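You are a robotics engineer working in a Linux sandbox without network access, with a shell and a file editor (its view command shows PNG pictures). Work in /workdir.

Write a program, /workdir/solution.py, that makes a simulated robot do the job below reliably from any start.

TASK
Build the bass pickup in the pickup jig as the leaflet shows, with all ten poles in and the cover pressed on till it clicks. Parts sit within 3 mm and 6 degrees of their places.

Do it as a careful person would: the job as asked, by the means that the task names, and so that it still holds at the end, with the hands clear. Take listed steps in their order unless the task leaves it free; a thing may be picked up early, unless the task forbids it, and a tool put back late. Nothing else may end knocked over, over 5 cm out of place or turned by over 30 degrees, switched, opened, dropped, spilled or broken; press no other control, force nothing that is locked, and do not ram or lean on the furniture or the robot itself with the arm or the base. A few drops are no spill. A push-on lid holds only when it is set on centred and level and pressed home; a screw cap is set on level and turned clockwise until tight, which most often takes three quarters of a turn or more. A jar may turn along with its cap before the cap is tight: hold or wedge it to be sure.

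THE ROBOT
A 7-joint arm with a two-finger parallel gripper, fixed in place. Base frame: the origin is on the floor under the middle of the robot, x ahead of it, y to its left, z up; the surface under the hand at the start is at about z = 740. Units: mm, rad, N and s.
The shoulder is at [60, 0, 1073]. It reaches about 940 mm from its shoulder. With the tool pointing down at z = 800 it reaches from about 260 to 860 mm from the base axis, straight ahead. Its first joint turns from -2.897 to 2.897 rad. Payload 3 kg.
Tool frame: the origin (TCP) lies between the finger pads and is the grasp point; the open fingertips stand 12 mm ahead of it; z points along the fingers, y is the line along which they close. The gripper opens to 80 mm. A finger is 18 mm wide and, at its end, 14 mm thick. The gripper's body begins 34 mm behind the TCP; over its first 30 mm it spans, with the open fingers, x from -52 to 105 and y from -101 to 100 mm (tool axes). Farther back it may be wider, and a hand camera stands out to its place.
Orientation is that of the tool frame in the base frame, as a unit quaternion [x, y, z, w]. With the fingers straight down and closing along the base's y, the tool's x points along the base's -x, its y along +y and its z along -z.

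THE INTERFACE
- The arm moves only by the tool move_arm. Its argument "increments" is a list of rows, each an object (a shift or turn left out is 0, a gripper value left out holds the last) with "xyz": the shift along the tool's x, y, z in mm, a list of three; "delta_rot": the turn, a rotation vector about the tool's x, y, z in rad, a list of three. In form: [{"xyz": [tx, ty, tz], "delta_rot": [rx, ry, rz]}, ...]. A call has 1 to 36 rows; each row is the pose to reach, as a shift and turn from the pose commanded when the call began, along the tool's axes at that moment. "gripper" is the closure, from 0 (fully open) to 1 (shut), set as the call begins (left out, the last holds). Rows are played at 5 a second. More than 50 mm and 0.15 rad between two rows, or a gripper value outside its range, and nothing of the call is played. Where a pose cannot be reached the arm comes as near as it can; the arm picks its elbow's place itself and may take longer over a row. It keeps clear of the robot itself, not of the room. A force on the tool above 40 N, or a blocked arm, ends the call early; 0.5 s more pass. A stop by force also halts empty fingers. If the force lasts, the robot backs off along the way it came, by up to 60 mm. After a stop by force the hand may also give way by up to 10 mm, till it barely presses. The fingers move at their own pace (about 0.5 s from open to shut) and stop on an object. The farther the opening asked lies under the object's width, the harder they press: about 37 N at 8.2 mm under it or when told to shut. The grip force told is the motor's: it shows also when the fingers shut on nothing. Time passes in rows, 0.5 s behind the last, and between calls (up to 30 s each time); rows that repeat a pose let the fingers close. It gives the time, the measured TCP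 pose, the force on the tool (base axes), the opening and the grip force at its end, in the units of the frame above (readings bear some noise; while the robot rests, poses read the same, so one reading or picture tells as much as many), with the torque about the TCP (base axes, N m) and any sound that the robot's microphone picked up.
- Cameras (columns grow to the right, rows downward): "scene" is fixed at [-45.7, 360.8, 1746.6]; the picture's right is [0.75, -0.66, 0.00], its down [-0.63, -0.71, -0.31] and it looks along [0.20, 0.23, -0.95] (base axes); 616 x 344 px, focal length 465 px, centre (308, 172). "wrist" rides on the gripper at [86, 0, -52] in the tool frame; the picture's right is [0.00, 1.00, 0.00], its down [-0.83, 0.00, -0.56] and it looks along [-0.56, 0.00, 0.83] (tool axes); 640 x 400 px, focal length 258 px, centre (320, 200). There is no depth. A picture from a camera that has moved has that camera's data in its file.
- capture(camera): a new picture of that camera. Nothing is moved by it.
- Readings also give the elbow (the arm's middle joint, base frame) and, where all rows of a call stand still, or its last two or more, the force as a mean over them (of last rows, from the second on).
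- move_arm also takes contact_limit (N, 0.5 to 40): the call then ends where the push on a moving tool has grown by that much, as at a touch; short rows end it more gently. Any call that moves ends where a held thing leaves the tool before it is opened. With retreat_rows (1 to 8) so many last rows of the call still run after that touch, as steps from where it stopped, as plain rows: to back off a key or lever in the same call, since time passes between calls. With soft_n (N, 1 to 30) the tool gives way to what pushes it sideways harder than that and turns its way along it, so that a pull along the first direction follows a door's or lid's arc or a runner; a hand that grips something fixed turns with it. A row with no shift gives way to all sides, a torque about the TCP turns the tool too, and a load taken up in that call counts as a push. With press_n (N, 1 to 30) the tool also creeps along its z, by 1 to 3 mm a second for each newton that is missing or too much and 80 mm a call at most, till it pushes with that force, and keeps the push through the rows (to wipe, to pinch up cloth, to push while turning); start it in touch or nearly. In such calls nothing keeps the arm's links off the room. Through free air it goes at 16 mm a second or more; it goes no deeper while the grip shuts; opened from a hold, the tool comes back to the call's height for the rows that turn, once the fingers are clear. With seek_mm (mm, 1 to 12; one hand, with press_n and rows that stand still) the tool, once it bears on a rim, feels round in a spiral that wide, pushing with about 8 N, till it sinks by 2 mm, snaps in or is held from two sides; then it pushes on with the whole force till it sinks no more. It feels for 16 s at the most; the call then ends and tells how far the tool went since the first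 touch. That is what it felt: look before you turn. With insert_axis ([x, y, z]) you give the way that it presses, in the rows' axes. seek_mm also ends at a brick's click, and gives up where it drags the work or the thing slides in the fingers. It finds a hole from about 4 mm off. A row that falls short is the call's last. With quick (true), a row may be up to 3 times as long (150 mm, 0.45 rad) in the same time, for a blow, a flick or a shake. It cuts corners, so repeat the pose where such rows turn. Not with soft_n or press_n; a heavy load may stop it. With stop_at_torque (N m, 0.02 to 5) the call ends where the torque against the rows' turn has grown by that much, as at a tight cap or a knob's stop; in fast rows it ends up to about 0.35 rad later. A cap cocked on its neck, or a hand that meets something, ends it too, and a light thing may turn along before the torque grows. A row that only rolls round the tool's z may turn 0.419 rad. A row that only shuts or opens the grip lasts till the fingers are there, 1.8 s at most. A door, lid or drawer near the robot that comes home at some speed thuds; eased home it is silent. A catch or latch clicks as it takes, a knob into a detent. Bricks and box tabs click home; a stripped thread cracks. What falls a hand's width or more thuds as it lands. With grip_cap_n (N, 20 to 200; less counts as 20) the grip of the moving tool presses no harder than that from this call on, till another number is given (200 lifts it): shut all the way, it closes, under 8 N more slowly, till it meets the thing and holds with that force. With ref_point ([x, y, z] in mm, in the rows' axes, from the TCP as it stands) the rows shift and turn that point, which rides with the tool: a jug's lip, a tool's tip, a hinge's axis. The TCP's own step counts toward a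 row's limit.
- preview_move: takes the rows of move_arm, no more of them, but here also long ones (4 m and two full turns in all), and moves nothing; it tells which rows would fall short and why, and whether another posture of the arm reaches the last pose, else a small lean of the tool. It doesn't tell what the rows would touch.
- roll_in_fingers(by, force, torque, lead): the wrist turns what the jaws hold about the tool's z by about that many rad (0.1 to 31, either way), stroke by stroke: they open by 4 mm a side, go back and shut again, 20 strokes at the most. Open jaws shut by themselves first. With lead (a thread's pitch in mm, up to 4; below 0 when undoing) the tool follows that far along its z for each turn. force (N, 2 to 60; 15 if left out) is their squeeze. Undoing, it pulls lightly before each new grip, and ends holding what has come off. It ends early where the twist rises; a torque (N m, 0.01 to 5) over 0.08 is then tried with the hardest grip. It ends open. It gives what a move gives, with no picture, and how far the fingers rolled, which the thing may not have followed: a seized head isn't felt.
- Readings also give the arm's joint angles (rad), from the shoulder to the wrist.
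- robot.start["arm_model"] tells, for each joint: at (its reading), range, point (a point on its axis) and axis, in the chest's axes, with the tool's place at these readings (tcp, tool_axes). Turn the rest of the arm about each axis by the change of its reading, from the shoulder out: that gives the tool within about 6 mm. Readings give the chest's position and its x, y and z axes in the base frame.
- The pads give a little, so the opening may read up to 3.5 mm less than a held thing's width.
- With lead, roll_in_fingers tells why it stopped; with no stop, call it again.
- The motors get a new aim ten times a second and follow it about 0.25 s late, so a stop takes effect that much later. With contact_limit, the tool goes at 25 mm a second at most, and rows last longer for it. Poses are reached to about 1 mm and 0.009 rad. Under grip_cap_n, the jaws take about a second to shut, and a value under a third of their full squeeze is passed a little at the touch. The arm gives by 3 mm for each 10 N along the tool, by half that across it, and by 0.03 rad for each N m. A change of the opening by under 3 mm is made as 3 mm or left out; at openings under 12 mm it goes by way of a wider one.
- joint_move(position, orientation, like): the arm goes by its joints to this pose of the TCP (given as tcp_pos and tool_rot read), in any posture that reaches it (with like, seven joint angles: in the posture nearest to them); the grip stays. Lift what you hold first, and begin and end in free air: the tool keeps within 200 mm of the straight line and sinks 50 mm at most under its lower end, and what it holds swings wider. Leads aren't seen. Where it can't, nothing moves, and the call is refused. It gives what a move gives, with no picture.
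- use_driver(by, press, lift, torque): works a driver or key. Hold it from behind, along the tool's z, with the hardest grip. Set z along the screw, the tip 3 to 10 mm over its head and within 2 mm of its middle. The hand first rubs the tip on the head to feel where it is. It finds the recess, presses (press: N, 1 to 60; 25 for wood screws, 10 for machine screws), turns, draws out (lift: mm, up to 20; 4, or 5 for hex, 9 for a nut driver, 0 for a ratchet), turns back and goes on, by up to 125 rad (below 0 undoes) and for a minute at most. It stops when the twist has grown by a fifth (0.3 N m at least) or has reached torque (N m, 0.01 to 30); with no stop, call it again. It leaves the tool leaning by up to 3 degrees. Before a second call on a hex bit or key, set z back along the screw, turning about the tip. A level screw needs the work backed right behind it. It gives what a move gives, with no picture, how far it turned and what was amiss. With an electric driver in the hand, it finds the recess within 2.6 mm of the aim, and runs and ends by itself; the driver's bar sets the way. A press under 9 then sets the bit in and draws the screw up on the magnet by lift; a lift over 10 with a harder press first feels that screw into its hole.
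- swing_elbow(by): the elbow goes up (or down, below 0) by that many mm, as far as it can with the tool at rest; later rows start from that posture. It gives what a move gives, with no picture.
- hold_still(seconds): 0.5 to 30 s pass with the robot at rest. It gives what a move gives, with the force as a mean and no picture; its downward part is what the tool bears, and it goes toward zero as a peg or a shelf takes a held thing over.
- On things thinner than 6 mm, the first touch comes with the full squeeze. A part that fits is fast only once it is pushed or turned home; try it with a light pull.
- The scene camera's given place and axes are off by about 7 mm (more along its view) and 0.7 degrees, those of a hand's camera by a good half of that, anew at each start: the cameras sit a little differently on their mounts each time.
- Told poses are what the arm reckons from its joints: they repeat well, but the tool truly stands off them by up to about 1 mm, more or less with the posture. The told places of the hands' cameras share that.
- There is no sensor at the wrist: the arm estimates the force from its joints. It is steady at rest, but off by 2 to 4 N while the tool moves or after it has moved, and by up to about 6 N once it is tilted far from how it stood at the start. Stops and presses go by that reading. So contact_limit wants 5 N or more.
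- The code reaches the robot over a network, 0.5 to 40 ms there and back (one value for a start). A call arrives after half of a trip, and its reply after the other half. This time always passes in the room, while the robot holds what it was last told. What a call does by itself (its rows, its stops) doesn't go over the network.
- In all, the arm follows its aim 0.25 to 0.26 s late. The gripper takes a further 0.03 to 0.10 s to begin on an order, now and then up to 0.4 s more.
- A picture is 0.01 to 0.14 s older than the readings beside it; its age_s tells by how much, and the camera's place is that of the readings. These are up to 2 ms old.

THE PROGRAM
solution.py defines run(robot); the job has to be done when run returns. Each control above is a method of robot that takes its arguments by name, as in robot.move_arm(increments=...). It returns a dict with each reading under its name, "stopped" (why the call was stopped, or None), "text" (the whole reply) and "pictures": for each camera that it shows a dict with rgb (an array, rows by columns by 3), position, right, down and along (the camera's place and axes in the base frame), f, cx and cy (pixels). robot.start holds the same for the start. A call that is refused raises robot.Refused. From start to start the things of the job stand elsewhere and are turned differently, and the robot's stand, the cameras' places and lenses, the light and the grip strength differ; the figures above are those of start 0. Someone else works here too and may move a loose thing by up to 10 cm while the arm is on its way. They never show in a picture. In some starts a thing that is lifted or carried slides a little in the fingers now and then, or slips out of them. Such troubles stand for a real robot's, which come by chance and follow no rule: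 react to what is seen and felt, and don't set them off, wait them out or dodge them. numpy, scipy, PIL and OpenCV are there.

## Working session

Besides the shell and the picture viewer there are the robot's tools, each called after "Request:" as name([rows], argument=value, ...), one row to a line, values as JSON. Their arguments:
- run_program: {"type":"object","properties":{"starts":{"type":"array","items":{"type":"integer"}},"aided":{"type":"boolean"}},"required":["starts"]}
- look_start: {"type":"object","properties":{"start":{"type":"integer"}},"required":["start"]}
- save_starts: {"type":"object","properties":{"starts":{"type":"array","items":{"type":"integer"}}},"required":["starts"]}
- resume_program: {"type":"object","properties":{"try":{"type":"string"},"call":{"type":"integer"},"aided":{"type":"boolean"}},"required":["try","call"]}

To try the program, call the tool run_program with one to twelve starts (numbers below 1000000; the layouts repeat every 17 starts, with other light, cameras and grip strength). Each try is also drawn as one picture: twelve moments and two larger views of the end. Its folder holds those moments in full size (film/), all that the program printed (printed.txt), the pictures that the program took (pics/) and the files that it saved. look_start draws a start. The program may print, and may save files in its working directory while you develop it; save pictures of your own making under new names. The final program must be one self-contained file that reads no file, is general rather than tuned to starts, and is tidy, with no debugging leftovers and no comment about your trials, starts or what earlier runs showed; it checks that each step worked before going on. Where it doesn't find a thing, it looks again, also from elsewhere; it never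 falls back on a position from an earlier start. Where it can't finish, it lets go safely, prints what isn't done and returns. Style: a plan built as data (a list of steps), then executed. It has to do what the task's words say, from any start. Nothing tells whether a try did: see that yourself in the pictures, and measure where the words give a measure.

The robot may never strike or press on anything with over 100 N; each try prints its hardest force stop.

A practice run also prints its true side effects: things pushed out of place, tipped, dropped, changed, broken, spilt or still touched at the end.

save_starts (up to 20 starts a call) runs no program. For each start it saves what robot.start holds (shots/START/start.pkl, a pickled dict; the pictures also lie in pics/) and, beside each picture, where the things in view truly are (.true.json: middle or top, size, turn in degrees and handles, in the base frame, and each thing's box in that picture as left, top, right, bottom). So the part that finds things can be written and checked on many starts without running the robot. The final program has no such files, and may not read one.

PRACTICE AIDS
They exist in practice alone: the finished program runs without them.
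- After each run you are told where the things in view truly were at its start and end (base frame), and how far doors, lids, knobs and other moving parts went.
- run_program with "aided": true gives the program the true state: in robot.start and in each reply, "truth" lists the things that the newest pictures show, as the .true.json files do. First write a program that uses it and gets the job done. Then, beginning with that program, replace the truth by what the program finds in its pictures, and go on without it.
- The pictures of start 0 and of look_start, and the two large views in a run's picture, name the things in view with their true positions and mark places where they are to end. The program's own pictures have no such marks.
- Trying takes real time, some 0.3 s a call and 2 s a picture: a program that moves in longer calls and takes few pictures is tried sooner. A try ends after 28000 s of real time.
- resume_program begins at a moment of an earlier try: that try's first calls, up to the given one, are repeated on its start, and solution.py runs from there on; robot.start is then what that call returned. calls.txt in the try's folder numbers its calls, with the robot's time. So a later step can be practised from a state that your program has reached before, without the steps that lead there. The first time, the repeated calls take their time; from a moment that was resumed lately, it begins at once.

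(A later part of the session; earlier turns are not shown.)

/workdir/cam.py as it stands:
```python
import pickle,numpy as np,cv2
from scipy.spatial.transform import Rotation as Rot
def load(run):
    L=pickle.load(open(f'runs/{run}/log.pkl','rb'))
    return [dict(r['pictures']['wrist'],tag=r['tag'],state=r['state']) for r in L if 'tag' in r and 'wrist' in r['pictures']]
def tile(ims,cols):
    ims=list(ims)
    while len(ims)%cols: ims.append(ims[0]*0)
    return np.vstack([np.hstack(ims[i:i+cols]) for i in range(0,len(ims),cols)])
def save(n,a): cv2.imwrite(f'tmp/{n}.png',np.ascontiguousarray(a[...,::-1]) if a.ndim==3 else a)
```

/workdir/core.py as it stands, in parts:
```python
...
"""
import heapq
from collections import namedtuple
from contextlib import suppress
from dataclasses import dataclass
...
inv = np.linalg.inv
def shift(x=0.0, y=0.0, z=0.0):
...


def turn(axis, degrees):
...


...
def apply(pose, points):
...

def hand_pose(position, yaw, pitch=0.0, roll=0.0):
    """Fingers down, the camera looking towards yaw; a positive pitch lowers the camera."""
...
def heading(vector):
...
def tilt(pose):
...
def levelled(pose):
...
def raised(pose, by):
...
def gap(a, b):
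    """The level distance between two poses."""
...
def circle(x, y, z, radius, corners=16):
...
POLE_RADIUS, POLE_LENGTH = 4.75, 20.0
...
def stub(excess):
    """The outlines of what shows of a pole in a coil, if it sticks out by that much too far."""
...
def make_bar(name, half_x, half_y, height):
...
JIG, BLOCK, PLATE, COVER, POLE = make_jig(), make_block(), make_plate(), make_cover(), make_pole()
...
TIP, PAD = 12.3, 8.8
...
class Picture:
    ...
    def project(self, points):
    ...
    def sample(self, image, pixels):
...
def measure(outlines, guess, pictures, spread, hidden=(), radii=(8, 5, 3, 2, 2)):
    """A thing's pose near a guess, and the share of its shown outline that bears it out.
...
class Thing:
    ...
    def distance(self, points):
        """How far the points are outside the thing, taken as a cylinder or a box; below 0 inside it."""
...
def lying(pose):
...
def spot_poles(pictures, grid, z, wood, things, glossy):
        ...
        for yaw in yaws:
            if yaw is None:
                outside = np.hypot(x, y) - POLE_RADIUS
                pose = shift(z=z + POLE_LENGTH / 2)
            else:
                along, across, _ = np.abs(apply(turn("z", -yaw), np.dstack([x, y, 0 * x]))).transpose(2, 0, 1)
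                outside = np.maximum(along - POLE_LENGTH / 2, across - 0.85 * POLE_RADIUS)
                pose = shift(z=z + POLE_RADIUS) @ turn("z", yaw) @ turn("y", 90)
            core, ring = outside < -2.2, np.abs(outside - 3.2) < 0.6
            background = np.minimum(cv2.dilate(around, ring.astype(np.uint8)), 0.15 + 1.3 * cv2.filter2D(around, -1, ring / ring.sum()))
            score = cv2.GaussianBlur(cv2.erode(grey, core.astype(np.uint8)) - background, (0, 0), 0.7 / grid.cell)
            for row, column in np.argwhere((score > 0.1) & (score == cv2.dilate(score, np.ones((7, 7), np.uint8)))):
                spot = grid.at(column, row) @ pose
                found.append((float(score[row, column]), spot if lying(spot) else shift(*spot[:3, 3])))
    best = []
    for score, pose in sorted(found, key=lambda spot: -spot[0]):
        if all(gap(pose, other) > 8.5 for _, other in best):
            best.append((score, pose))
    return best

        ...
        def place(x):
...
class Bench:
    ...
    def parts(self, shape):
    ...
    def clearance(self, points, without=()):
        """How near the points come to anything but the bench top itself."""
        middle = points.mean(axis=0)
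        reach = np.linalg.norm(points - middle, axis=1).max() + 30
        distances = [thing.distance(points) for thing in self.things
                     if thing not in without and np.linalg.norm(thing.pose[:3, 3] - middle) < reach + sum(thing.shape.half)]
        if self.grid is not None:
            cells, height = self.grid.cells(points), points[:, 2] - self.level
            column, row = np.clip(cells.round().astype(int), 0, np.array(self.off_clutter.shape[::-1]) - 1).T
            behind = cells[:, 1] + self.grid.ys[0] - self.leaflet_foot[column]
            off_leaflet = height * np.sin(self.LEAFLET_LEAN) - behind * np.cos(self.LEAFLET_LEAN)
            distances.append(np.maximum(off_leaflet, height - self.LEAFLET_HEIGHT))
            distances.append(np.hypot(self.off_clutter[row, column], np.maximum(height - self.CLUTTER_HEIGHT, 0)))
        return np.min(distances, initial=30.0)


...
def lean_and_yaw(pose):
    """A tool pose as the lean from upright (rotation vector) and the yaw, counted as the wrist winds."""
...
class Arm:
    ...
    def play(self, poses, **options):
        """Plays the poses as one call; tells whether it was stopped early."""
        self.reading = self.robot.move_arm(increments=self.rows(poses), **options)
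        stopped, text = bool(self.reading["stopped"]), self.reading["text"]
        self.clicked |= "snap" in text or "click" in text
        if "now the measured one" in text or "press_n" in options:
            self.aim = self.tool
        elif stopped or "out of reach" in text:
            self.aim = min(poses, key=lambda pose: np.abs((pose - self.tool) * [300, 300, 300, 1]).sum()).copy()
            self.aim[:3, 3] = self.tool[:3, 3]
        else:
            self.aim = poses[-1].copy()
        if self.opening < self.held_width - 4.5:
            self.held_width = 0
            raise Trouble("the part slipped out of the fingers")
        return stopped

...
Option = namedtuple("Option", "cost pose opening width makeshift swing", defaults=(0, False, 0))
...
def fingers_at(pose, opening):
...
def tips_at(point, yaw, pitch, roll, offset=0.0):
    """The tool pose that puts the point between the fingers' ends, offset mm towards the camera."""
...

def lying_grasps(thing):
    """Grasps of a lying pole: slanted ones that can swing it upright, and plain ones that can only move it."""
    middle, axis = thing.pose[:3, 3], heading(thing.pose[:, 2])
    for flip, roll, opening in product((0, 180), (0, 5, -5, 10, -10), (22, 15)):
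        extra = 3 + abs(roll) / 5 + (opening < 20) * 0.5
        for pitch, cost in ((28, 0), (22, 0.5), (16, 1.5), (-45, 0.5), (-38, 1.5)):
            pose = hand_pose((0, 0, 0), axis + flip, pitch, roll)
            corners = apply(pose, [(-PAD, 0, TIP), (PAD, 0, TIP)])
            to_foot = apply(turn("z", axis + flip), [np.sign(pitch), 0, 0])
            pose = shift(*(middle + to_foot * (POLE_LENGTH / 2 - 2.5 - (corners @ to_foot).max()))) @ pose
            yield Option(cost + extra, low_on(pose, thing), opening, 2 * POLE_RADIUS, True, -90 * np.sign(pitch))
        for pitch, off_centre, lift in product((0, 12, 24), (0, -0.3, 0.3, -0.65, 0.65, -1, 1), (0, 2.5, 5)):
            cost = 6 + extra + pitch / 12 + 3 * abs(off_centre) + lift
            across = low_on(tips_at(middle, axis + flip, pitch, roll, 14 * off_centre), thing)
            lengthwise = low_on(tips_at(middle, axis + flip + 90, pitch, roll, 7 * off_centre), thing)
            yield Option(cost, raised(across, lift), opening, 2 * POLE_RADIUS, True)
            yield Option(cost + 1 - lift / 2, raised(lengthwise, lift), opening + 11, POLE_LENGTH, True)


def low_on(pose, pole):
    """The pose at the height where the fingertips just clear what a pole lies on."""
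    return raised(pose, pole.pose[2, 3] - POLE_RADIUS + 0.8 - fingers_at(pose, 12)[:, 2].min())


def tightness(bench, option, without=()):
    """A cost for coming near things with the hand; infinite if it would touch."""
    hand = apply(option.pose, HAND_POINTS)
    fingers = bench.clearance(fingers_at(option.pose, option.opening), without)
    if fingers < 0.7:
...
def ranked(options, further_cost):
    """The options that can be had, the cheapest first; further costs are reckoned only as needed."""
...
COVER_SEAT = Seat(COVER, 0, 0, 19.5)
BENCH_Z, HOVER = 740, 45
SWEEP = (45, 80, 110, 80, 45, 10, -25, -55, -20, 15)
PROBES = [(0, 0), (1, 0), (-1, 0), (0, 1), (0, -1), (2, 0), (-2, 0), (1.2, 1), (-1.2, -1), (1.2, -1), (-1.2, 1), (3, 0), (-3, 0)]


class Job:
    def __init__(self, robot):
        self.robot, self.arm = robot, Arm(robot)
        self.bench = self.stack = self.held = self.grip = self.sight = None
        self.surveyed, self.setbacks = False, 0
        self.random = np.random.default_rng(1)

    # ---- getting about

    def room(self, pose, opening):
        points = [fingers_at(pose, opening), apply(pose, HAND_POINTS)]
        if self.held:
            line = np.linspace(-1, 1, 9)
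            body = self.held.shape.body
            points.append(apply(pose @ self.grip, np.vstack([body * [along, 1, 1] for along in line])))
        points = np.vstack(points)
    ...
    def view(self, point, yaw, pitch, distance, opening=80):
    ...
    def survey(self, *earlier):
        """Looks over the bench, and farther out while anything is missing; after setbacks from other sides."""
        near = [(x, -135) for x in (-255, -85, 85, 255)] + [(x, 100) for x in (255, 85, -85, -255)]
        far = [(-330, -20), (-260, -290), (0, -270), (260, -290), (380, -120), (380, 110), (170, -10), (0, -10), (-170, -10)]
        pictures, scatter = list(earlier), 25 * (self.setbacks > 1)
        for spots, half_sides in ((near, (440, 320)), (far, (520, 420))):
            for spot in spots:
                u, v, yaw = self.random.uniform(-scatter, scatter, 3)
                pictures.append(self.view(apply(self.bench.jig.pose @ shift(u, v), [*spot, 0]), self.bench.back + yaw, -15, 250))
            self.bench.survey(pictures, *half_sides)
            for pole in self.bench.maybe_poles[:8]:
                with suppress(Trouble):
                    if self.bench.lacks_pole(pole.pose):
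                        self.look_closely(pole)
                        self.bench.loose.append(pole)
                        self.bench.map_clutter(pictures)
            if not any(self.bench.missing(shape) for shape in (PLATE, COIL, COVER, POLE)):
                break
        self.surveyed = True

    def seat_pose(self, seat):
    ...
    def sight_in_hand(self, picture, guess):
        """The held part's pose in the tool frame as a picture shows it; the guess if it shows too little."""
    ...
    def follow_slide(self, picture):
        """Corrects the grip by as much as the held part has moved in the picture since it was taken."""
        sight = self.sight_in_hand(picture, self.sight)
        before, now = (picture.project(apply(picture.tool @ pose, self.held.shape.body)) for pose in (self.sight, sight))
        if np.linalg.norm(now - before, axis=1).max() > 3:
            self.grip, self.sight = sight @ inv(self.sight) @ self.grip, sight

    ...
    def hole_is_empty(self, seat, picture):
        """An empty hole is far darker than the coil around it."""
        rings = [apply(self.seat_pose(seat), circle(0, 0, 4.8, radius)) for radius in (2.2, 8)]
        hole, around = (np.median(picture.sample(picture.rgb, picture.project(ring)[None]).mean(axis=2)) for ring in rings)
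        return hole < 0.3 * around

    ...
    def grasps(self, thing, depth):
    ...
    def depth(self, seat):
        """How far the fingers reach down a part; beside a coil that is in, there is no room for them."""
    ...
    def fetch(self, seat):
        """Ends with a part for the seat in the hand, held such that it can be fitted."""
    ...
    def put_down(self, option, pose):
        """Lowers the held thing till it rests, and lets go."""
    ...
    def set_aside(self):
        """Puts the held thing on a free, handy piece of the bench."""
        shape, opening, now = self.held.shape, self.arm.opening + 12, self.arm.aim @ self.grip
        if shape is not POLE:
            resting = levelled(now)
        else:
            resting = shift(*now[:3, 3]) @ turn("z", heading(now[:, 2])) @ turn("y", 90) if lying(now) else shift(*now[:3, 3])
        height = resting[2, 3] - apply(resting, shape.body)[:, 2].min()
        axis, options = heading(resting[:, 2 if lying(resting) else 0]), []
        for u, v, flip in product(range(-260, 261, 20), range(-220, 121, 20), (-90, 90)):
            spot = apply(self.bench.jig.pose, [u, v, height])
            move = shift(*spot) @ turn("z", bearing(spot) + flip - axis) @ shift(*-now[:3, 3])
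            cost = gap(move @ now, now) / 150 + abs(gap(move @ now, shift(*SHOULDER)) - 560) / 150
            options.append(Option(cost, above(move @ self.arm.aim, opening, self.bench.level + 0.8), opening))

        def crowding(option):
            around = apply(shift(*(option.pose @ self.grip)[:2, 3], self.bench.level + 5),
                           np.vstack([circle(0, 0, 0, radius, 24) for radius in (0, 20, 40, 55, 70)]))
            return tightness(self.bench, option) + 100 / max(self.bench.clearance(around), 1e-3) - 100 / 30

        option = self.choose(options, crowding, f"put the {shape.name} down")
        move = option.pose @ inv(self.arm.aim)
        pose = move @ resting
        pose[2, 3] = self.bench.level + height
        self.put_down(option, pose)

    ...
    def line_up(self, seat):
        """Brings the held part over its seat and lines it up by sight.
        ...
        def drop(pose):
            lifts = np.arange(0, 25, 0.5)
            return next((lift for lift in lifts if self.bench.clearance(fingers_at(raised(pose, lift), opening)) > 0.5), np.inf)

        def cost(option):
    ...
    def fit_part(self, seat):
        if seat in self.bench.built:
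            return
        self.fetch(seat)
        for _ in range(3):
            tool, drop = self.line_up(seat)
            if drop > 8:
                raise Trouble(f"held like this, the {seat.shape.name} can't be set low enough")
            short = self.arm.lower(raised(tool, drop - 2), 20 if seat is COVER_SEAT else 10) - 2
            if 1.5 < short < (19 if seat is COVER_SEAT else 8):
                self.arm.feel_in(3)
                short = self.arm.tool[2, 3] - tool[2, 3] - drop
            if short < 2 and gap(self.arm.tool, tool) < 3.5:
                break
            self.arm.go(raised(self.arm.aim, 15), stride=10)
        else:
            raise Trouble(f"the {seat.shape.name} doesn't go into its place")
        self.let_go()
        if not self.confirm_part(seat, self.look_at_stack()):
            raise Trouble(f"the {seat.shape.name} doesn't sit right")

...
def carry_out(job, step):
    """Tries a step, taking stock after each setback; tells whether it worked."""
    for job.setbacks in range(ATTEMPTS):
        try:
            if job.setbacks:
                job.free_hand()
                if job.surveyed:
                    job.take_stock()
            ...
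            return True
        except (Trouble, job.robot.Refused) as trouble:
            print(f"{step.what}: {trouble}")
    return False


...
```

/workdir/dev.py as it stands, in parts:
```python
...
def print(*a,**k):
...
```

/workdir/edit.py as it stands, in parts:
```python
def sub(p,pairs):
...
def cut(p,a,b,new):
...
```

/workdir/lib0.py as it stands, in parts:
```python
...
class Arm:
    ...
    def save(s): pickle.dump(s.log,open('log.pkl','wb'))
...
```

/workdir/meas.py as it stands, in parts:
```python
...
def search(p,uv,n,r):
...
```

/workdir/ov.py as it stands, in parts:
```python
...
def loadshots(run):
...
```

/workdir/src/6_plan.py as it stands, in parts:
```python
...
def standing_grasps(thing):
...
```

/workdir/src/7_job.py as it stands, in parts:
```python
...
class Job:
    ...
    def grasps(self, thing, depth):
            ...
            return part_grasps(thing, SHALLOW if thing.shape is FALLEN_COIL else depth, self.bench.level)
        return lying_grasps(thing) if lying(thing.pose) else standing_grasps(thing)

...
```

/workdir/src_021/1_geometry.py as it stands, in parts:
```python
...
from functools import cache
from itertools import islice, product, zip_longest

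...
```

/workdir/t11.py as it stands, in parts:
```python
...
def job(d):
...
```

Request:
run_program(starts=[62], aided=true)

```text
start 62: the program ran to its end; ended at 12 s after 9 calls; force stops 0; side effects: none; picture: runs/026_start62/film.png
truly, at the start (base frame, mm): green baseplate middle [737.0, 367.0, 758.0], turned -87.0 degrees; wound bass coil middle [727.0, 478.0, 747.0], turned 31.0 degrees; wound bass coil middle [518.0, 536.0, 747.0], turned -71.0 degrees; pole piece middle [646.0, 189.0, 750.0], turned 13.0 degrees; pole piece middle [532.0, 94.0, 750.0], turned 58.0 degrees; pole piece middle [764.0, 147.0, 750.0], turned 38.0 degrees; pole piece middle [556.0, 195.0, 750.0], turned -163.0 degrees; pole piece middle [499.0, 126.0, 750.0], turned -94.0 degrees; pole piece middle [711.0, 218.0, 750.0], turned 128.0 degrees; pole piece middle [681.0, 235.0, 745.0], turned 81.0 degrees; pole piece middle [676.0, 307.0, 750.0], turned 74.0 degrees; pole piece middle [748.0, 35.0, 745.0], turned 73.0 degrees; pole piece middle [512.0, 223.0, 750.0], turned 38.0 degrees; black bass cover middle [449.0, 347.0, 749.0], turned -45.0 degrees; control pot middle [560.0, -106.0, 757.0], turned -70.0 degrees; control pot middle [626.0, -42.0, 757.0], turned -125.0 degrees
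truly, at the end (base frame, mm): green baseplate middle [737.0, 367.0, 758.0], turned -87.0 degrees; wound bass coil middle [727.0, 478.0, 747.0], turned 31.0 degrees; wound bass coil middle [518.0, 536.0, 747.0], turned -71.0 degrees; pole piece middle [748.0, 35.0, 745.0], turned 73.0 degrees; black bass cover middle [449.0, 347.0, 749.0], turned -45.0 degrees; bass pickup leaflet middle [915.0, 304.0, 873.0], turned -90.0 degrees; baseplate rest middle [737.0, 367.0, 747.0], turned -87.0 degrees; drilled pole block middle [646.0, 90.0, 749.0], turned -101.0 degrees; control pot middle [626.0, -42.0, 757.0], turned -125.0 degrees; control pot middle [693.0, -104.0, 757.0], turned -30.0 degrees
The pickup is built and its cover has clicked.
```

```bash
cd /workdir && python - <<'E'
from ov import *
P=loadshots('026_start62')
save('a',tile([cv2.resize(p.raw[::-1,::-1][100:],None,fx=1.5,fy=1.5,interpolation=cv2.INTER_CUBIC) for p in P[-2:]],2))
E
```

```text
(no output)
```

View /workdir/tmp/a.png

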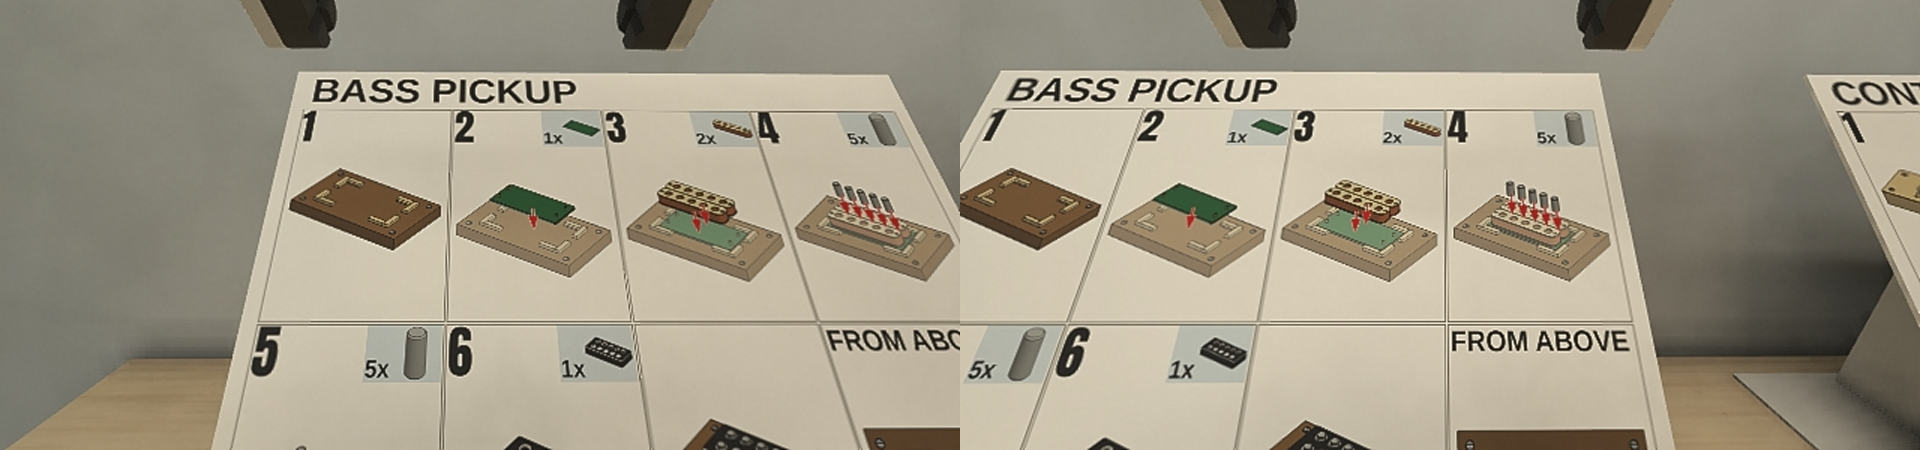

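```bash
cd /workdir && python - <<'E'
from edit import *
cut('src/6_plan.py','def lying_grasps(','def low_on(','''def lying_grasps(thing):
    """Grasps of a lying pole: slanted ones that can swing it upright, and plain ones that can only move it."""
    middle, axis = thing.pose[:3, 3], heading(thing.pose[:, 2])
    centre_line = apply(thing.pose, [(0, 0, z) for z in np.linspace(-POLE_LENGTH / 2, POLE_LENGTH / 2, 7)])

    def between_pads(pose, slack):
        x, _, z = apply(inv(pose), centre_line).T
        return (np.abs(x) < PAD) & (z < TIP + slack)

    for flip, roll, opening in product((0, 180), (0, 5, -5, 10, -10), (22, 15)):
        extra = 3 + abs(roll) / 5 + (opening < 20) * 0.5
        for pitch, cost in ((28, 0), (22, 0.5), (16, 1.5), (-45, 0.5), (-38, 1.5)):
            pose = hand_pose((0, 0, 0), axis + flip, pitch, roll)
            corners = apply(pose, [(-PAD, 0, TIP), (PAD, 0, TIP)])
            to_foot = apply(turn("z", axis + flip), [np.sign(pitch), 0, 0])
            pose = shift(*(middle + to_foot * (POLE_LENGTH / 2 - 2.5 - (corners @ to_foot).max()))) @ pose
            yield Option(cost + extra, low_on(pose, thing), opening, 2 * POLE_RADIUS, True, -90 * np.sign(pitch))
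        for pitch, off_centre, lift in product((0, 12, 24), (0, -0.3, 0.3, -0.65, 0.65, -1, 1), (0, 2.5, 5)):
            cost = 6 + extra + pitch / 12 + 3 * abs(off_centre) + lift
            across = low_on(tips_at(middle, axis + flip, pitch, roll, 14 * off_centre), thing, lift)
            if between_pads(across, -0.5).sum() > 1:
                yield Option(cost, across, opening, 2 * POLE_RADIUS, True)
            lengthwise = low_on(tips_at(middle, axis + flip + 90, pitch, roll, 7 * off_centre), thing, lift)
            if between_pads(lengthwise, 1.5).all():
                yield Option(cost + 1 - lift / 2, lengthwise, opening + 11, POLE_LENGTH, True)


''')
sub('src/6_plan.py',[('''def low_on(pose, pole):
    """The pose at the height where the fingertips just clear what a pole lies on."""
    return raised(pose, pole.pose[2, 3] - POLE_RADIUS + 0.8 - fingers_at(pose, 12)[:, 2].min())''',
'''def low_on(pose, pole, lift=0.0):
    """The pose at the height where the fingertips just clear what a pole lies on, or by lift mm more."""
    return raised(pose, pole.pose[2, 3] - POLE_RADIUS + 0.8 + lift - fingers_at(pose, 12)[:, 2].min())''')])
sub('src/5_arm.py',[('''        self.clicked |= "snap" in text or "click" in text
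''','''        self.clicked |= bool(re.search("heard:.*(snap|click)", text))
''')])
sub('src/1_geometry.py',[('import heapq\n','import heapq\nimport re\n')])
sub('src/7_job.py',[('''        self.fetch(seat)
        for _ in range(3):
            tool, drop = self.line_up(seat)''','''        self.fetch(seat)
        self.arm.clicked = False
        for _ in range(3):
            tool, drop = self.line_up(seat)'''),
('except (Trouble, job.robot.Refused) as trouble:','except (Trouble, job.robot.Refused, np.linalg.LinAlgError, cv2.error) as trouble:')])
E
./build.sh; python t13.py; awk 'length>120{print FILENAME":"FNR": "length}' src/*.py | wc -l;  awk 'length>120{print FILENAME":"FNR": "$0}' src/*.py; python -m pyflakes core.py 2>&1 | head
```

```text
0.5050599575042725
0.3515963554382324
18
src/2_shapes.py:108: STOP, RAIL, TIE = make_bar("jig stop", 15.5, 13, 21), make_bar("rest's rail", 5, 34, 14), make_bar("rest's tie", 31, 8, 4)
src/4_bench.py:17:             over = np.stack([np.hypot(local[..., 0], local[..., 1]) - POLE_RADIUS, np.abs(local[..., 2]) - half_height], -1)
src/4_bench.py:56:             background = np.minimum(cv2.dilate(around, ring.astype(np.uint8)), 0.15 + 1.3 * cv2.filter2D(around, -1, ring / ring.sum()))
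src/4_bench.py:201:                      if thing not in without and np.linalg.norm(thing.pose[:3, 3] - middle) < reach + sum(thing.shape.half)]
src/7_job.py:12: PROBES = [(0, 0), (1, 0), (-1, 0), (0, 1), (0, -1), (2, 0), (-2, 0), (1.2, 1), (-1.2, -1), (1.2, -1), (-1.2, 1), (3, 0), (-3, 0)]
src/7_job.py:89:         far = [(-330, -20), (-260, -290), (0, -270), (260, -290), (380, -120), (380, 110), (170, -10), (0, -10), (-170, -10)]
src/7_job.py:94:                 pictures.append(self.view(apply(self.bench.jig.pose @ shift(u, v), [*spot, 0]), self.bench.back + yaw, -15, 250))
src/7_job.py:153:         before, now = (picture.project(apply(picture.tool @ pose, self.held.shape.body)) for pose in (self.sight, sight))
src/7_job.py:178:         hole, around = (np.median(picture.sample(picture.rgb, picture.project(ring)[None]).mean(axis=2)) for ring in rings)
src/7_job.py:183:         shares = {excess: measure(stub(excess), self.seat_pose(seat), [picture], (1, 1, 0, 0, 0, 0), radii=(4, 3, 2, 2))[1]
src/7_job.py:237:             best = next(ranked(self.grasps(thing, self.depth(seat)), lambda option: tightness(self.bench, option, [thing])), None)
src/7_job.py:306:             resting = shift(*now[:3, 3]) @ turn("z", heading(now[:, 2])) @ turn("y", 90) if lying(now) else shift(*now[:3, 3])
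src/7_job.py:340:             leaning = [shift(*spot) @ turn("z", yaw) @ turn("y", side * lean) @ shift(z=POLE_LENGTH / 2 + lean / 12) @ inv(grip)
src/7_job.py:344:             options.append(Option((lean / 8) ** 2 + 4 * max(abs(outward + 0.1) - 0.3, 0) + gap(pose, self.arm.aim) / 400, pose, 22))
src/7_job.py:347:         self.put_down(option, shift(*min(spots, key=lambda spot: np.linalg.norm(spot - bottom))) @ shift(z=POLE_LENGTH / 2))
src/7_job.py:355:         options = [Option(0, edge @ leaning @ turn("z", flip) @ inv(self.grip), 24) for edge in edges for flip in (0, 180)]
src/7_job.py:378:             return next((lift for lift in lifts if self.bench.clearance(fingers_at(raised(pose, lift), opening)) > 0.5), np.inf)
src/7_job.py:381:             return drop(option.pose) / 8 + tightness(self.bench, option._replace(pose=raised(option.pose, min(drop(option.pose), 25) + 8)))
python3.13: No module named pyflakes
```

```bash
cd /workdir && cat >> t13.py <<'E'
    print(run,t.pose.round(2),[ (b.shape.name,b.pose[:3,3].round(1),heading(b.pose[:,0]).round(1)) for b in bench.loose])
    for o in lying_grasps(t):
        if tilt(o.pose)>179 and o.opening in (15,26) and abs(lean_and_yaw(o.pose)[1]-bench.back)<100:
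            f=fingers_at(o.pose,o.opening); d={th.shape.name:round(float(th.distance(f).min()),1) for th in sorted(bench.things,key=lambda th:-th.distance(f).min()) if th is not t and th.distance(f).min()<3}
            print(o.width,(inv(o.pose)@t.pose)[:3,3].round(1),round(bench.clearance(f,[t]),1),d,tightness(bench,o,[t]))
E
python t13.py
```

```text
0.4754767417907715
020_start51 [[-0.0000e+00 -4.0000e-01 -9.1000e-01  1.5776e+02]
 [ 0.0000e+00 -9.1000e-01  4.0000e-01  6.0318e+02]
 [-1.0000e+00  0.0000e+00  0.0000e+00  7.6069e+02]
 [ 0.0000e+00  0.0000e+00  0.0000e+00  1.0000e+00]] [('pole block', array([279.8, 630.2, 739.9]), np.float64(90.1)), ('cover', array([361.1, 768.2, 739.9]), np.float64(175.9)), ('pole', array([157.8, 603.2, 760.7]), np.float64(156.1))]
9.5 [-0.   0.   8.3] -4.9 {'jig': 0.8, 'baseplate': -0.8, 'jig stop': -4.2, 'coil': -4.9} inf
9.5 [-0.   0.  10.8] -4.9 {'baseplate': 0.3, 'jig stop': -1.7, 'coil': -4.9} inf
9.5 [-4.2  0.   8.3] -4.2 {'jig': 0.8, 'baseplate': -0.8, 'jig stop': -4.2, 'coil': -2.5} inf
9.5 [-4.2  0.  10.8] -2.5 {'baseplate': 0.3, 'jig stop': -1.7, 'coil': -2.5} inf
9.5 [4.2 0.  8.3] -6.1 {'jig': 0.8, 'coil': -6.1, 'baseplate': -0.8, 'jig stop': -4.2} inf
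9.5 [ 4.2  0.  10.8] -6.4 {'baseplate': 0.3, 'coil': -6.4, 'jig stop': -1.7} inf
9.5 [-9.1  0.   8.3] -4.2 {'jig': 0.8, 'coil': 0.5, 'baseplate': -0.8, 'jig stop': -4.2} inf
9.5 [-9.1  0.  10.8] -1.7 {'coil': 0.5, 'baseplate': 0.3, 'jig stop': -1.7} inf
9.5 [9.1 0.  8.3] -6.1 {'jig': 0.8, 'baseplate': -0.8, 'jig stop': -4.2, 'coil': -6.1} inf
9.5 [ 9.1  0.  10.8] -6.4 {'baseplate': 0.3, 'jig stop': -1.7, 'coil': -6.4} inf
9.5 [-14.    0.    8.3] -4.2 {'baseplate': 2.0, 'jig': 0.8, 'jig stop': -4.2} inf
9.5 [-14.    0.   10.8] -1.7 {'baseplate': 2.0, 'jig stop': -1.7} inf
9.5 [14.   0.   8.3] -6.1 {'pole': 1.2, 'jig': 0.8, 'baseplate': -0.8, 'jig stop': -4.2, 'coil': -6.1} inf
9.5 [14.   0.  10.8] -6.4 {'pole': 1.2, 'baseplate': 0.3, 'jig stop': -1.7, 'coil': -6.4} inf
20.0 [0.  0.  8.3] -6.1 {'jig stop': -4.2, 'jig': 0.8, 'baseplate': -0.8, 'pole': -4.1, 'coil': -6.1} inf
20.0 [ 0.   0.  10.8] -6.4 {'jig stop': -1.7, 'baseplate': 0.3, 'pole': -4.1, 'coil': -6.4} inf
20.0 [ 0.   0.  13.3] -4.1 {'baseplate': 2.8, 'jig stop': 0.8, 'coil': -3.9, 'pole': -4.1} inf
20.0 [-2.1  0.   8.3] -6.1 {'jig stop': -4.2, 'jig': 0.8, 'baseplate': -0.8, 'pole': -2.7, 'coil': -6.1} inf
20.0 [-2.1  0.  10.8] -6.4 {'jig stop': -1.7, 'baseplate': 0.3, 'pole': -2.7, 'coil': -6.4} inf
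20.0 [-2.1  0.  13.3] -3.9 {'baseplate': 2.8, 'jig stop': 0.8, 'pole': -2.7, 'coil': -3.9} inf
20.0 [2.1 0.  8.3] -6.1 {'jig': 0.8, 'baseplate': -0.8, 'pole': -2.4, 'coil': -6.1, 'jig stop': -4.2} inf
20.0 [ 2.1  0.  10.8] -6.4 {'baseplate': 0.3, 'jig stop': -1.7, 'pole': -2.4, 'coil': -6.4} inf
20.0 [ 2.1  0.  13.3] -3.9 {'baseplate': 2.8, 'jig stop': 0.8, 'pole': -2.4, 'coil': -3.9} inf
20.0 [-4.5  0.   8.3] -6.1 {'jig': 0.8, 'baseplate': -0.8, 'jig stop': -4.2, 'pole': -3.1, 'coil': -6.1} inf
20.0 [-4.5  0.  10.8] -6.4 {'baseplate': 0.3, 'jig stop': -1.7, 'pole': -3.1, 'coil': -6.4} inf
20.0 [-4.5  0.  13.3] -3.9 {'baseplate': 2.8, 'jig stop': 0.8, 'pole': -3.1, 'coil': -3.9} inf
20.0 [4.5 0.  8.3] -6.1 {'jig': 0.8, 'coil': -6.1, 'baseplate': -0.8, 'pole': -3.5, 'jig stop': -4.2} inf
20.0 [ 4.5  0.  10.8] -6.4 {'baseplate': 0.3, 'coil': -6.4, 'jig stop': -1.7, 'pole': -3.5} inf
20.0 [ 4.5  0.  13.3] -3.9 {'baseplate': 2.8, 'jig stop': 0.8, 'coil': -3.9, 'pole': -3.5} inf
20.0 [-7.   0.   8.3] -6.1 {'jig': 0.8, 'baseplate': -0.8, 'jig stop': -3.4, 'pole': -3.6, 'coil': -6.1} inf
20.0 [-7.   0.  10.8] -6.4 {'baseplate': 0.3, 'jig stop': -1.7, 'pole': -3.6, 'coil': -6.4} inf
20.0 [-7.   0.  13.3] -3.9 {'baseplate': 2.8, 'jig stop': 0.8, 'pole': -3.6, 'coil': -3.9} inf
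20.0 [7.  0.  8.3] -6.1 {'coil': -6.1, 'jig': 0.8, 'baseplate': -0.8, 'pole': -3.3, 'jig stop': -4.2} inf
20.0 [ 7.   0.  10.8] -6.4 {'coil': -6.4, 'baseplate': 0.3, 'jig stop': -1.7, 'pole': -3.3} inf
20.0 [ 7.   0.  13.3] -3.9 {'baseplate': 2.8, 'coil': -3.9, 'jig stop': 0.8, 'pole': -3.3} inf
0.3207242488861084
020_start55 [[-0.0000e+00 -9.9000e-01 -1.1000e-01  2.7060e+02]
 [ 0.0000e+00 -1.1000e-01  9.9000e-01  6.0250e+02]
 [-1.0000e+00  0.0000e+00  0.0000e+00  7.4412e+02]
 [ 0.0000e+00  0.0000e+00  0.0000e+00  1.0000e+00]] [('pole block', array([320.7, 613.5, 739.4]), np.float64(90.2)), ('cover', array([200.8, 698.6, 739.4]), np.float64(158.1)), ('pole', array([270.6, 602.5, 744.1]), np.float64(96.1))]
9.5 [-0.   0.   8.3] -8.9 {'pole block': -8.9} inf
20.0 [0.  0.  8.3] -6.4 {'pole block': -6.4} inf
9.5 [-0.   0.  10.8] -6.4 {'pole block': -6.4} inf
20.0 [ 0.   0.  10.8] -6.4 {'pole block': -6.4} inf
20.0 [ 0.   0.  13.3] -5.8 {'pole block': -5.8} inf
9.5 [-4.2  0.   8.3] -8.9 {'pole block': -8.9} inf
20.0 [-2.1  0.   8.3] -8.5 {'pole block': -8.5} inf
9.5 [-4.2  0.  10.8] -6.4 {'pole block': -6.4} inf
20.0 [-2.1  0.  10.8] -6.4 {'pole block': -6.4} inf
20.0 [-2.1  0.  13.3] -5.8 {'pole block': -5.8} inf
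9.5 [4.2 0.  8.3] -8.9 {'pole block': -8.9} inf
20.0 [2.1 0.  8.3] -4.3 {'pole block': -4.3} inf
9.5 [ 4.2  0.  10.8] -6.4 {'pole block': -6.4} inf
20.0 [ 2.1  0.  10.8] -4.3 {'pole block': -4.3} inf
20.0 [ 2.1  0.  13.3] -4.3 {'pole block': -4.3} inf
9.5 [-9.1  0.   8.3] -8.9 {'pole block': -8.9} inf
20.0 [-4.5  0.   8.3] -8.9 {'pole block': -8.9} inf
9.5 [-9.1  0.  10.8] -6.4 {'pole block': -6.4} inf
20.0 [-4.5  0.  10.8] -6.4 {'pole block': -6.4} inf
20.0 [-4.5  0.  13.3] -5.8 {'pole block': -5.8} inf
9.5 [9.1 0.  8.3] -8.9 {'pole block': -8.9} inf
20.0 [4.6 0.  8.3] -1.9 {'pole block': -1.9} inf
9.5 [ 9.1  0.  10.8] -6.4 {'pole block': -6.4} inf
20.0 [ 4.6  0.  10.8] -1.9 {'pole block': -1.9} inf
20.0 [ 4.6  0.  13.3] -1.9 {'pole block': -1.9} inf
9.5 [-14.    0.    8.3] -8.9 {'pole block': -8.9} inf
20.0 [-7.   0.   8.3] -8.9 {'pole block': -8.9} inf
9.5 [-14.    0.   10.8] -6.4 {'pole block': -6.4} inf
20.0 [-7.   0.  10.8] -6.4 {'pole block': -6.4} inf
20.0 [-7.   0.  13.3] -5.8 {'pole block': -5.8} inf
9.5 [14.   0.   8.3] -8.9 {'pole block': -8.9} inf
20.0 [7.  0.  8.3] 0.6 {'pole block': 0.6} inf
9.5 [14.   0.  10.8] -6.4 {'pole block': -6.4} inf
20.0 [ 7.   0.  10.8] 0.6 {'pole block': 0.6} inf
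20.0 [ 7.   0.  13.3] 0.6 {'pole block': 0.6} inf
20.0 [0.  0.  8.3] -6.4 {'pole block': -6.4} inf
20.0 [ 0.   0.  10.8] -6.4 {'pole block': -6.4} inf
20.0 [ 0.   0.  13.3] -5.8 {'pole block': -5.8} inf
20.0 [-2.1  0.   8.3] -4.3 {'pole block': -4.3} inf
20.0 [-2.1  0.  10.8] -4.3 {'pole block': -4.3} inf
20.0 [-2.1  0.  13.3] -4.3 {'pole block': -4.3} inf
20.0 [2.1 0.  8.3] -8.5 {'pole block': -8.5} inf
20.0 [ 2.1  0.  10.8] -6.4 {'pole block': -6.4} inf
20.0 [ 2.1  0.  13.3] -5.8 {'pole block': -5.8} inf
20.0 [-4.6  0.   8.3] -1.9 {'pole block': -1.9} inf
20.0 [-4.6  0.  10.8] -1.9 {'pole block': -1.9} inf
20.0 [-4.6  0.  13.3] -1.9 {'pole block': -1.9} inf
20.0 [4.6 0.  8.3] -8.9 {'pole block': -8.9} inf
20.0 [ 4.6  0.  10.8] -6.4 {'pole block': -6.4} inf
20.0 [ 4.6  0.  13.3] -5.8 {'pole block': -5.8} inf
20.0 [-7.   0.   8.3] 0.6 {'pole block': 0.6} inf
20.0 [-7.   0.  10.8] 0.6 {'pole block': 0.6} inf
20.0 [-7.   0.  13.3] 0.6 {'pole block': 0.6} inf
20.0 [7.  0.  8.3] -8.9 {'pole block': -8.9} inf
20.0 [ 7.   0.  10.8] -6.4 {'pole block': -6.4} inf
20.0 [ 7.   0.  13.3] -5.8 {'pole block': -5.8} inf
```

```bash
cd /workdir && python - <<'E'
from edit import *
cut('src/6_plan.py','def lying_grasps(','def low_on(','''def swinging_grasps(thing):
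    """Slanted grasps of a lying pole that leave its foot free, so that it can be swung upright."""
    middle, axis = thing.pose[:3, 3], heading(thing.pose[:, 2])
    pitches = ((28, 3), (22, 3.5), (16, 4.5), (-45, 3.5), (-38, 4.5))
    for flip, roll, opening, (pitch, cost) in product((0, 180), (0, 5, -5, 10, -10), (22, 15), pitches):
        pose = hand_pose((0, 0, 0), axis + flip, pitch, roll)
        corners = apply(pose, [(-PAD, 0, TIP), (PAD, 0, TIP)])
        to_foot = apply(turn("z", axis + flip), [np.sign(pitch), 0, 0])
        pose = shift(*(middle + to_foot * (POLE_LENGTH / 2 - 2.5 - (corners @ to_foot).max()))) @ pose
        cost += abs(roll) / 5 + (opening < 20) * 0.5
        yield Option(cost, low_on(pose, thing), opening, 2 * POLE_RADIUS, True, -90 * np.sign(pitch))


def freeing_grasps(thing):
    """Grasps of a lying pole, across or by its ends, that only serve to get it out of a tight place."""
    middle, axis = thing.pose[:3, 3], heading(thing.pose[:, 2])
    centre_line = apply(thing.pose, [(0, 0, z) for z in np.linspace(-POLE_LENGTH / 2, POLE_LENGTH / 2, 7)])

    def between_pads(pose, slack):
        x, _, z = apply(inv(pose), centre_line).T
        return (np.abs(x) < PAD) & (z < TIP + slack)

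    slants = [(0, 0), (12, 0), (24, 0), (0, 5), (0, -5), (0, 10), (0, -10), (12, 10), (12, -10)]
    offsets = (0, -2, 2, -4.5, 4.5, -6.5, 6.5, -7.5, 7.5)
    for yaw, (pitch, roll), offset, lift in product((axis, axis + 180), slants, offsets, (0, 2.5, 5)):
        cost = 9 + pitch / 12 + abs(roll) / 5 + abs(offset) / 2 + lift
        pose = low_on(tips_at(middle, yaw + 90, pitch, roll, offset), thing, lift)
        if between_pads(pose, 1.5).all():
            yield from (Option(cost + 1, pose, opening, POLE_LENGTH, True) for opening in (33, 26))
        for skew in (0, 12, -12, 24, -24):
            spot = middle + apply(turn("z", yaw), [offset, 0, 0])
            pose = low_on(tips_at(spot, yaw + skew, pitch, roll, offset), thing, lift)
            if between_pads(pose, -0.5).sum() > 1:
                yield from (Option(cost + abs(skew) / 6, pose, opening, 2 * POLE_RADIUS, True)
                            for opening in (22, 15 + abs(skew) / 5))


''')
sub('src/7_job.py',[('''        return lying_grasps(thing) if lying(thing.pose) else standing_grasps(thing)''',
'''        return chain(swinging_grasps(thing), freeing_grasps(thing)) if lying(thing.pose) else standing_grasps(thing)''')])
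sub('src/1_geometry.py',[('import islice,','import chain, islice,')])
E
./build.sh; sed -i '/print(run,t.pose.round/,$d; s/lying_grasps(t)/chain(swinging_grasps(t),freeing_grasps(t))/' t13.py; python t13.py
```

```text
020_start51 19.6 9.5 0 22 [-12.4  -2.6   8.3] 180.0
020_start51 19.6 9.5 0 19.8 [-12.4  -2.6   8.3] 180.0
020_start51 19.6 9.5 0 22 [12.4  2.6  8.3] 180.0
020_start51 19.6 9.5 0 19.8 [12.4  2.6  8.3] 180.0
0.9317481517791748
020_start55 16.1 20.0 0 26 [7.5 0.  8.3] 180.0
020_start55 16.1 20.0 0 26 [-7.5  0.   8.3] 180.0
020_start55 17.1 20.0 0 26 [ 7.5  0.2 10.1] 175.0
020_start55 17.1 20.0 0 26 [-7.5 -0.2 10.1] 175.0
0.5852394104003906
```

```bash
cd /workdir && python - <<'E'
from edit import *
sub('src/2_shapes.py',[('''STOP, RAIL, TIE = make_bar("jig stop", 15.5, 13, 21), make_bar("rest's rail", 5, 34, 14), make_bar("rest's tie", 31, 8, 4)
''','''STOP = make_bar("jig stop", 15.5, 13, 21)
RAIL, TIE = make_bar("baseplate rest's rail", 5, 34, 14), make_bar("baseplate rest's tie", 31, 8, 4)
''')])
sub('src/4_bench.py',[
('''            over = np.stack([np.hypot(local[..., 0], local[..., 1]) - POLE_RADIUS, np.abs(local[..., 2]) - half_height], -1)
''','''            radial = np.linalg.norm(local[..., :2], axis=-1)
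            over = np.stack([radial - POLE_RADIUS, np.abs(local[..., 2]) - half_height], -1)
'''),
('''            core, ring = outside < -2.2, np.abs(outside - 3.2) < 0.6
            background = np.minimum(cv2.dilate(around, ring.astype(np.uint8)), 0.15 + 1.3 * cv2.filter2D(around, -1, ring / ring.sum()))
            score = cv2.GaussianBlur(cv2.erode(grey, core.astype(np.uint8)) - background, (0, 0), 0.7 / grid.cell)
''','''            core, ring = np.uint8(outside < -2.2), np.uint8(np.abs(outside - 3.2) < 0.6)
            background = np.minimum(cv2.dilate(around, ring), 0.15 + 1.3 * cv2.filter2D(around, -1, ring / ring.sum()))
            score = cv2.GaussianBlur(cv2.erode(grey, core) - background, (0, 0), 0.7 / grid.cell)
'''),
('''        distances = [thing.distance(points) for thing in self.things
                     if thing not in without and np.linalg.norm(thing.pose[:3, 3] - middle) < reach + sum(thing.shape.half)]
''','''        distances = [thing.distance(points) for thing in self.things if thing not in without
                     and np.linalg.norm(thing.pose[:3, 3] - middle) < reach + sum(thing.shape.half)]
''')])
sub('src/7_job.py',[
('''BENCH_Z, HOVER = 740, 45
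SWEEP = (45, 80, 110, 80, 45, 10, -25, -55, -20, 15)
PROBES = [(0, 0), (1, 0), (-1, 0), (0, 1), (0, -1), (2, 0), (-2, 0), (1.2, 1), (-1.2, -1), (1.2, -1), (-1.2, 1), (3, 0), (-3, 0)]
''','''BENCH_Z, HOVER = 740, 45

# Bearings at which the jig is looked for if the scene camera doesn't show it.
SWEEP = (45, 80, 110, 80, 45, 10, -25, -55, -20, 15)
# Spots about the jig at which the wrist camera looks for parts.
NEAR_SPOTS = [(x, -135) for x in (-255, -85, 85, 255)] + [(x, 100) for x in (255, 85, -85, -255)]
FAR_SPOTS = [(-330, -20), (-260, -290), (0, -270), (260, -290), (380, -120), (380, 110), (170, 0), (0, 0), (-170, 0)]
# Offsets from a hole's seen place at which a pole is tried.
PROBES = [(0, 0), (1, 0), (-1, 0), (0, 1), (0, -1), (2, 0), (-2, 0),
          (1.2, 1), (-1.2, -1), (1.2, -1), (-1.2, 1), (3, 0), (-3, 0)]
'''),
('''class Job:
''','''class Job:
    """The steps of the job and what they share: the arm, the bench and the thing in the hand.

    The stack is the jig's frame, moved by the play that the parts have in it. The grip is the held
    thing's pose in the tool frame, the sight is that pose as the wrist camera last saw it.
    """

'''),
('''        near = [(x, -135) for x in (-255, -85, 85, 255)] + [(x, 100) for x in (255, 85, -85, -255)]
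        far = [(-330, -20), (-260, -290), (0, -270), (260, -290), (380, -120), (380, 110), (170, -10), (0, -10), (-170, -10)]
''',''),
('((near, (440, 320)), (far, (520, 420)))','((NEAR_SPOTS, (440, 320)), (FAR_SPOTS, (520, 420)))'),
('''                pictures.append(self.view(apply(self.bench.jig.pose @ shift(u, v), [*spot, 0]), self.bench.back + yaw, -15, 250))
''','''                point = apply(self.bench.jig.pose @ shift(u, v), [*spot, 0])
                pictures.append(self.view(point, self.bench.back + yaw, -15, 250))
'''),
('''        sight = self.sight_in_hand(picture, self.sight)
        before, now = (picture.project(apply(picture.tool @ pose, self.held.shape.body)) for pose in (self.sight, sight))
''','''        sight, body = self.sight_in_hand(picture, self.sight), self.held.shape.body
        before, now = (picture.project(apply(picture.tool @ pose, body)) for pose in (self.sight, sight))
'''),
('''        rings = [apply(self.seat_pose(seat), circle(0, 0, 4.8, radius)) for radius in (2.2, 8)]
        hole, around = (np.median(picture.sample(picture.rgb, picture.project(ring)[None]).mean(axis=2)) for ring in rings)
''','''        rings = apply(self.seat_pose(seat), [circle(0, 0, 4.8, radius) for radius in (2.2, 8)])
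        hole, around = np.median(picture.sample(picture.rgb, picture.project(rings)).mean(axis=2), axis=1)
'''),
('''        shares = {excess: measure(stub(excess), self.seat_pose(seat), [picture], (1, 1, 0, 0, 0, 0), radii=(4, 3, 2, 2))[1]
''','''        pose = self.seat_pose(seat)
        shares = {excess: measure(stub(excess), pose, [picture], (1, 1, 0, 0, 0, 0), radii=(4, 3, 2, 2))[1]
'''),
('''            best = next(ranked(self.grasps(thing, self.depth(seat)), lambda option: tightness(self.bench, option, [thing])), None)
            return best.cost if best else np.inf
''','''            grasps = ranked(self.grasps(thing, self.depth(seat)), lambda option: tightness(self.bench, option, [thing]))
            return next((grasp.cost for grasp in grasps), np.inf)
'''),
('''        if shape is not POLE:
            resting = levelled(now)
        else:
            resting = shift(*now[:3, 3]) @ turn("z", heading(now[:, 2])) @ turn("y", 90) if lying(now) else shift(*now[:3, 3])
''','''        resting = shift(*now[:3, 3]) if shape is POLE else levelled(now)
        if shape is POLE and lying(now):
            resting = resting @ turn("z", heading(now[:, 2])) @ turn("y", 90)
'''),
('''            leaning = [shift(*spot) @ turn("z", yaw) @ turn("y", side * lean) @ shift(z=POLE_LENGTH / 2 + lean / 12) @ inv(grip)
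                       for side in (-1, 1)]
''','''            from_foot = shift(z=POLE_LENGTH / 2 + lean / 12) @ inv(grip)
            leaning = [shift(*spot) @ turn("z", yaw) @ turn("y", side * lean) @ from_foot for side in (-1, 1)]
'''),
('''            options.append(Option((lean / 8) ** 2 + 4 * max(abs(outward + 0.1) - 0.3, 0) + gap(pose, self.arm.aim) / 400, pose, 22))
''','''            cost = (lean / 8) ** 2 + 4 * max(abs(outward + 0.1) - 0.3, 0) + gap(pose, self.arm.aim) / 400
            options.append(Option(cost, pose, 22))
'''),
('''        self.put_down(option, shift(*min(spots, key=lambda spot: np.linalg.norm(spot - bottom))) @ shift(z=POLE_LENGTH / 2))
''','''        chosen = min(spots, key=lambda spot: np.linalg.norm(spot - bottom))
        self.put_down(option, raised(shift(*chosen), POLE_LENGTH / 2))
'''),
('''        options = [Option(0, edge @ leaning @ turn("z", flip) @ inv(self.grip), 24) for edge in edges for flip in (0, 180)]
''','''        options = [Option(0, edge @ leaning @ turn("z", flip) @ inv(self.grip), 24)
                   for edge, flip in product(edges, (0, 180))]
'''),
('''            lifts = np.arange(0, 25, 0.5)
            return next((lift for lift in lifts if self.bench.clearance(fingers_at(raised(pose, lift), opening)) > 0.5), np.inf)
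''','''            return next((lift for lift in np.arange(0, 25, 0.5)
                         if self.bench.clearance(fingers_at(raised(pose, lift), opening)) > 0.5), np.inf)
'''),
('''            return drop(option.pose) / 8 + tightness(self.bench, option._replace(pose=raised(option.pose, min(drop(option.pose), 25) + 8)))
''','''            lift = drop(option.pose)
            return lift / 8 + tightness(self.bench, option._replace(pose=raised(option.pose, min(lift, 25) + 8)))
'''),
])
E
./build.sh dev.py; awk 'length>120{print FILENAME":"FNR": "$0}' src/*.py; python - <<'E'
import ast,re,collections
src=open('/workdir/core.py').read(); t=ast.parse(src)
names=collections.Counter(re.findall(r'[A-Za-z_]\w*',src))
defs=[n.name for n in ast.walk(t) if isinstance(n,(ast.FunctionDef,ast.ClassDef))]+[a.asname or a.name for n in ast.walk(t) if isinstance(n,(ast.Import,ast.ImportFrom)) for a in n.names]+[x.id for n in ast.walk(t) if isinstance(n,ast.Assign) for tt in n.targets for x in ast.walk(tt) if isinstance(x,ast.Name)]
print([d for d in set(defs) if names[d]<2])
E
wc -l core.py
```

```text
['run']
1496 core.py
```

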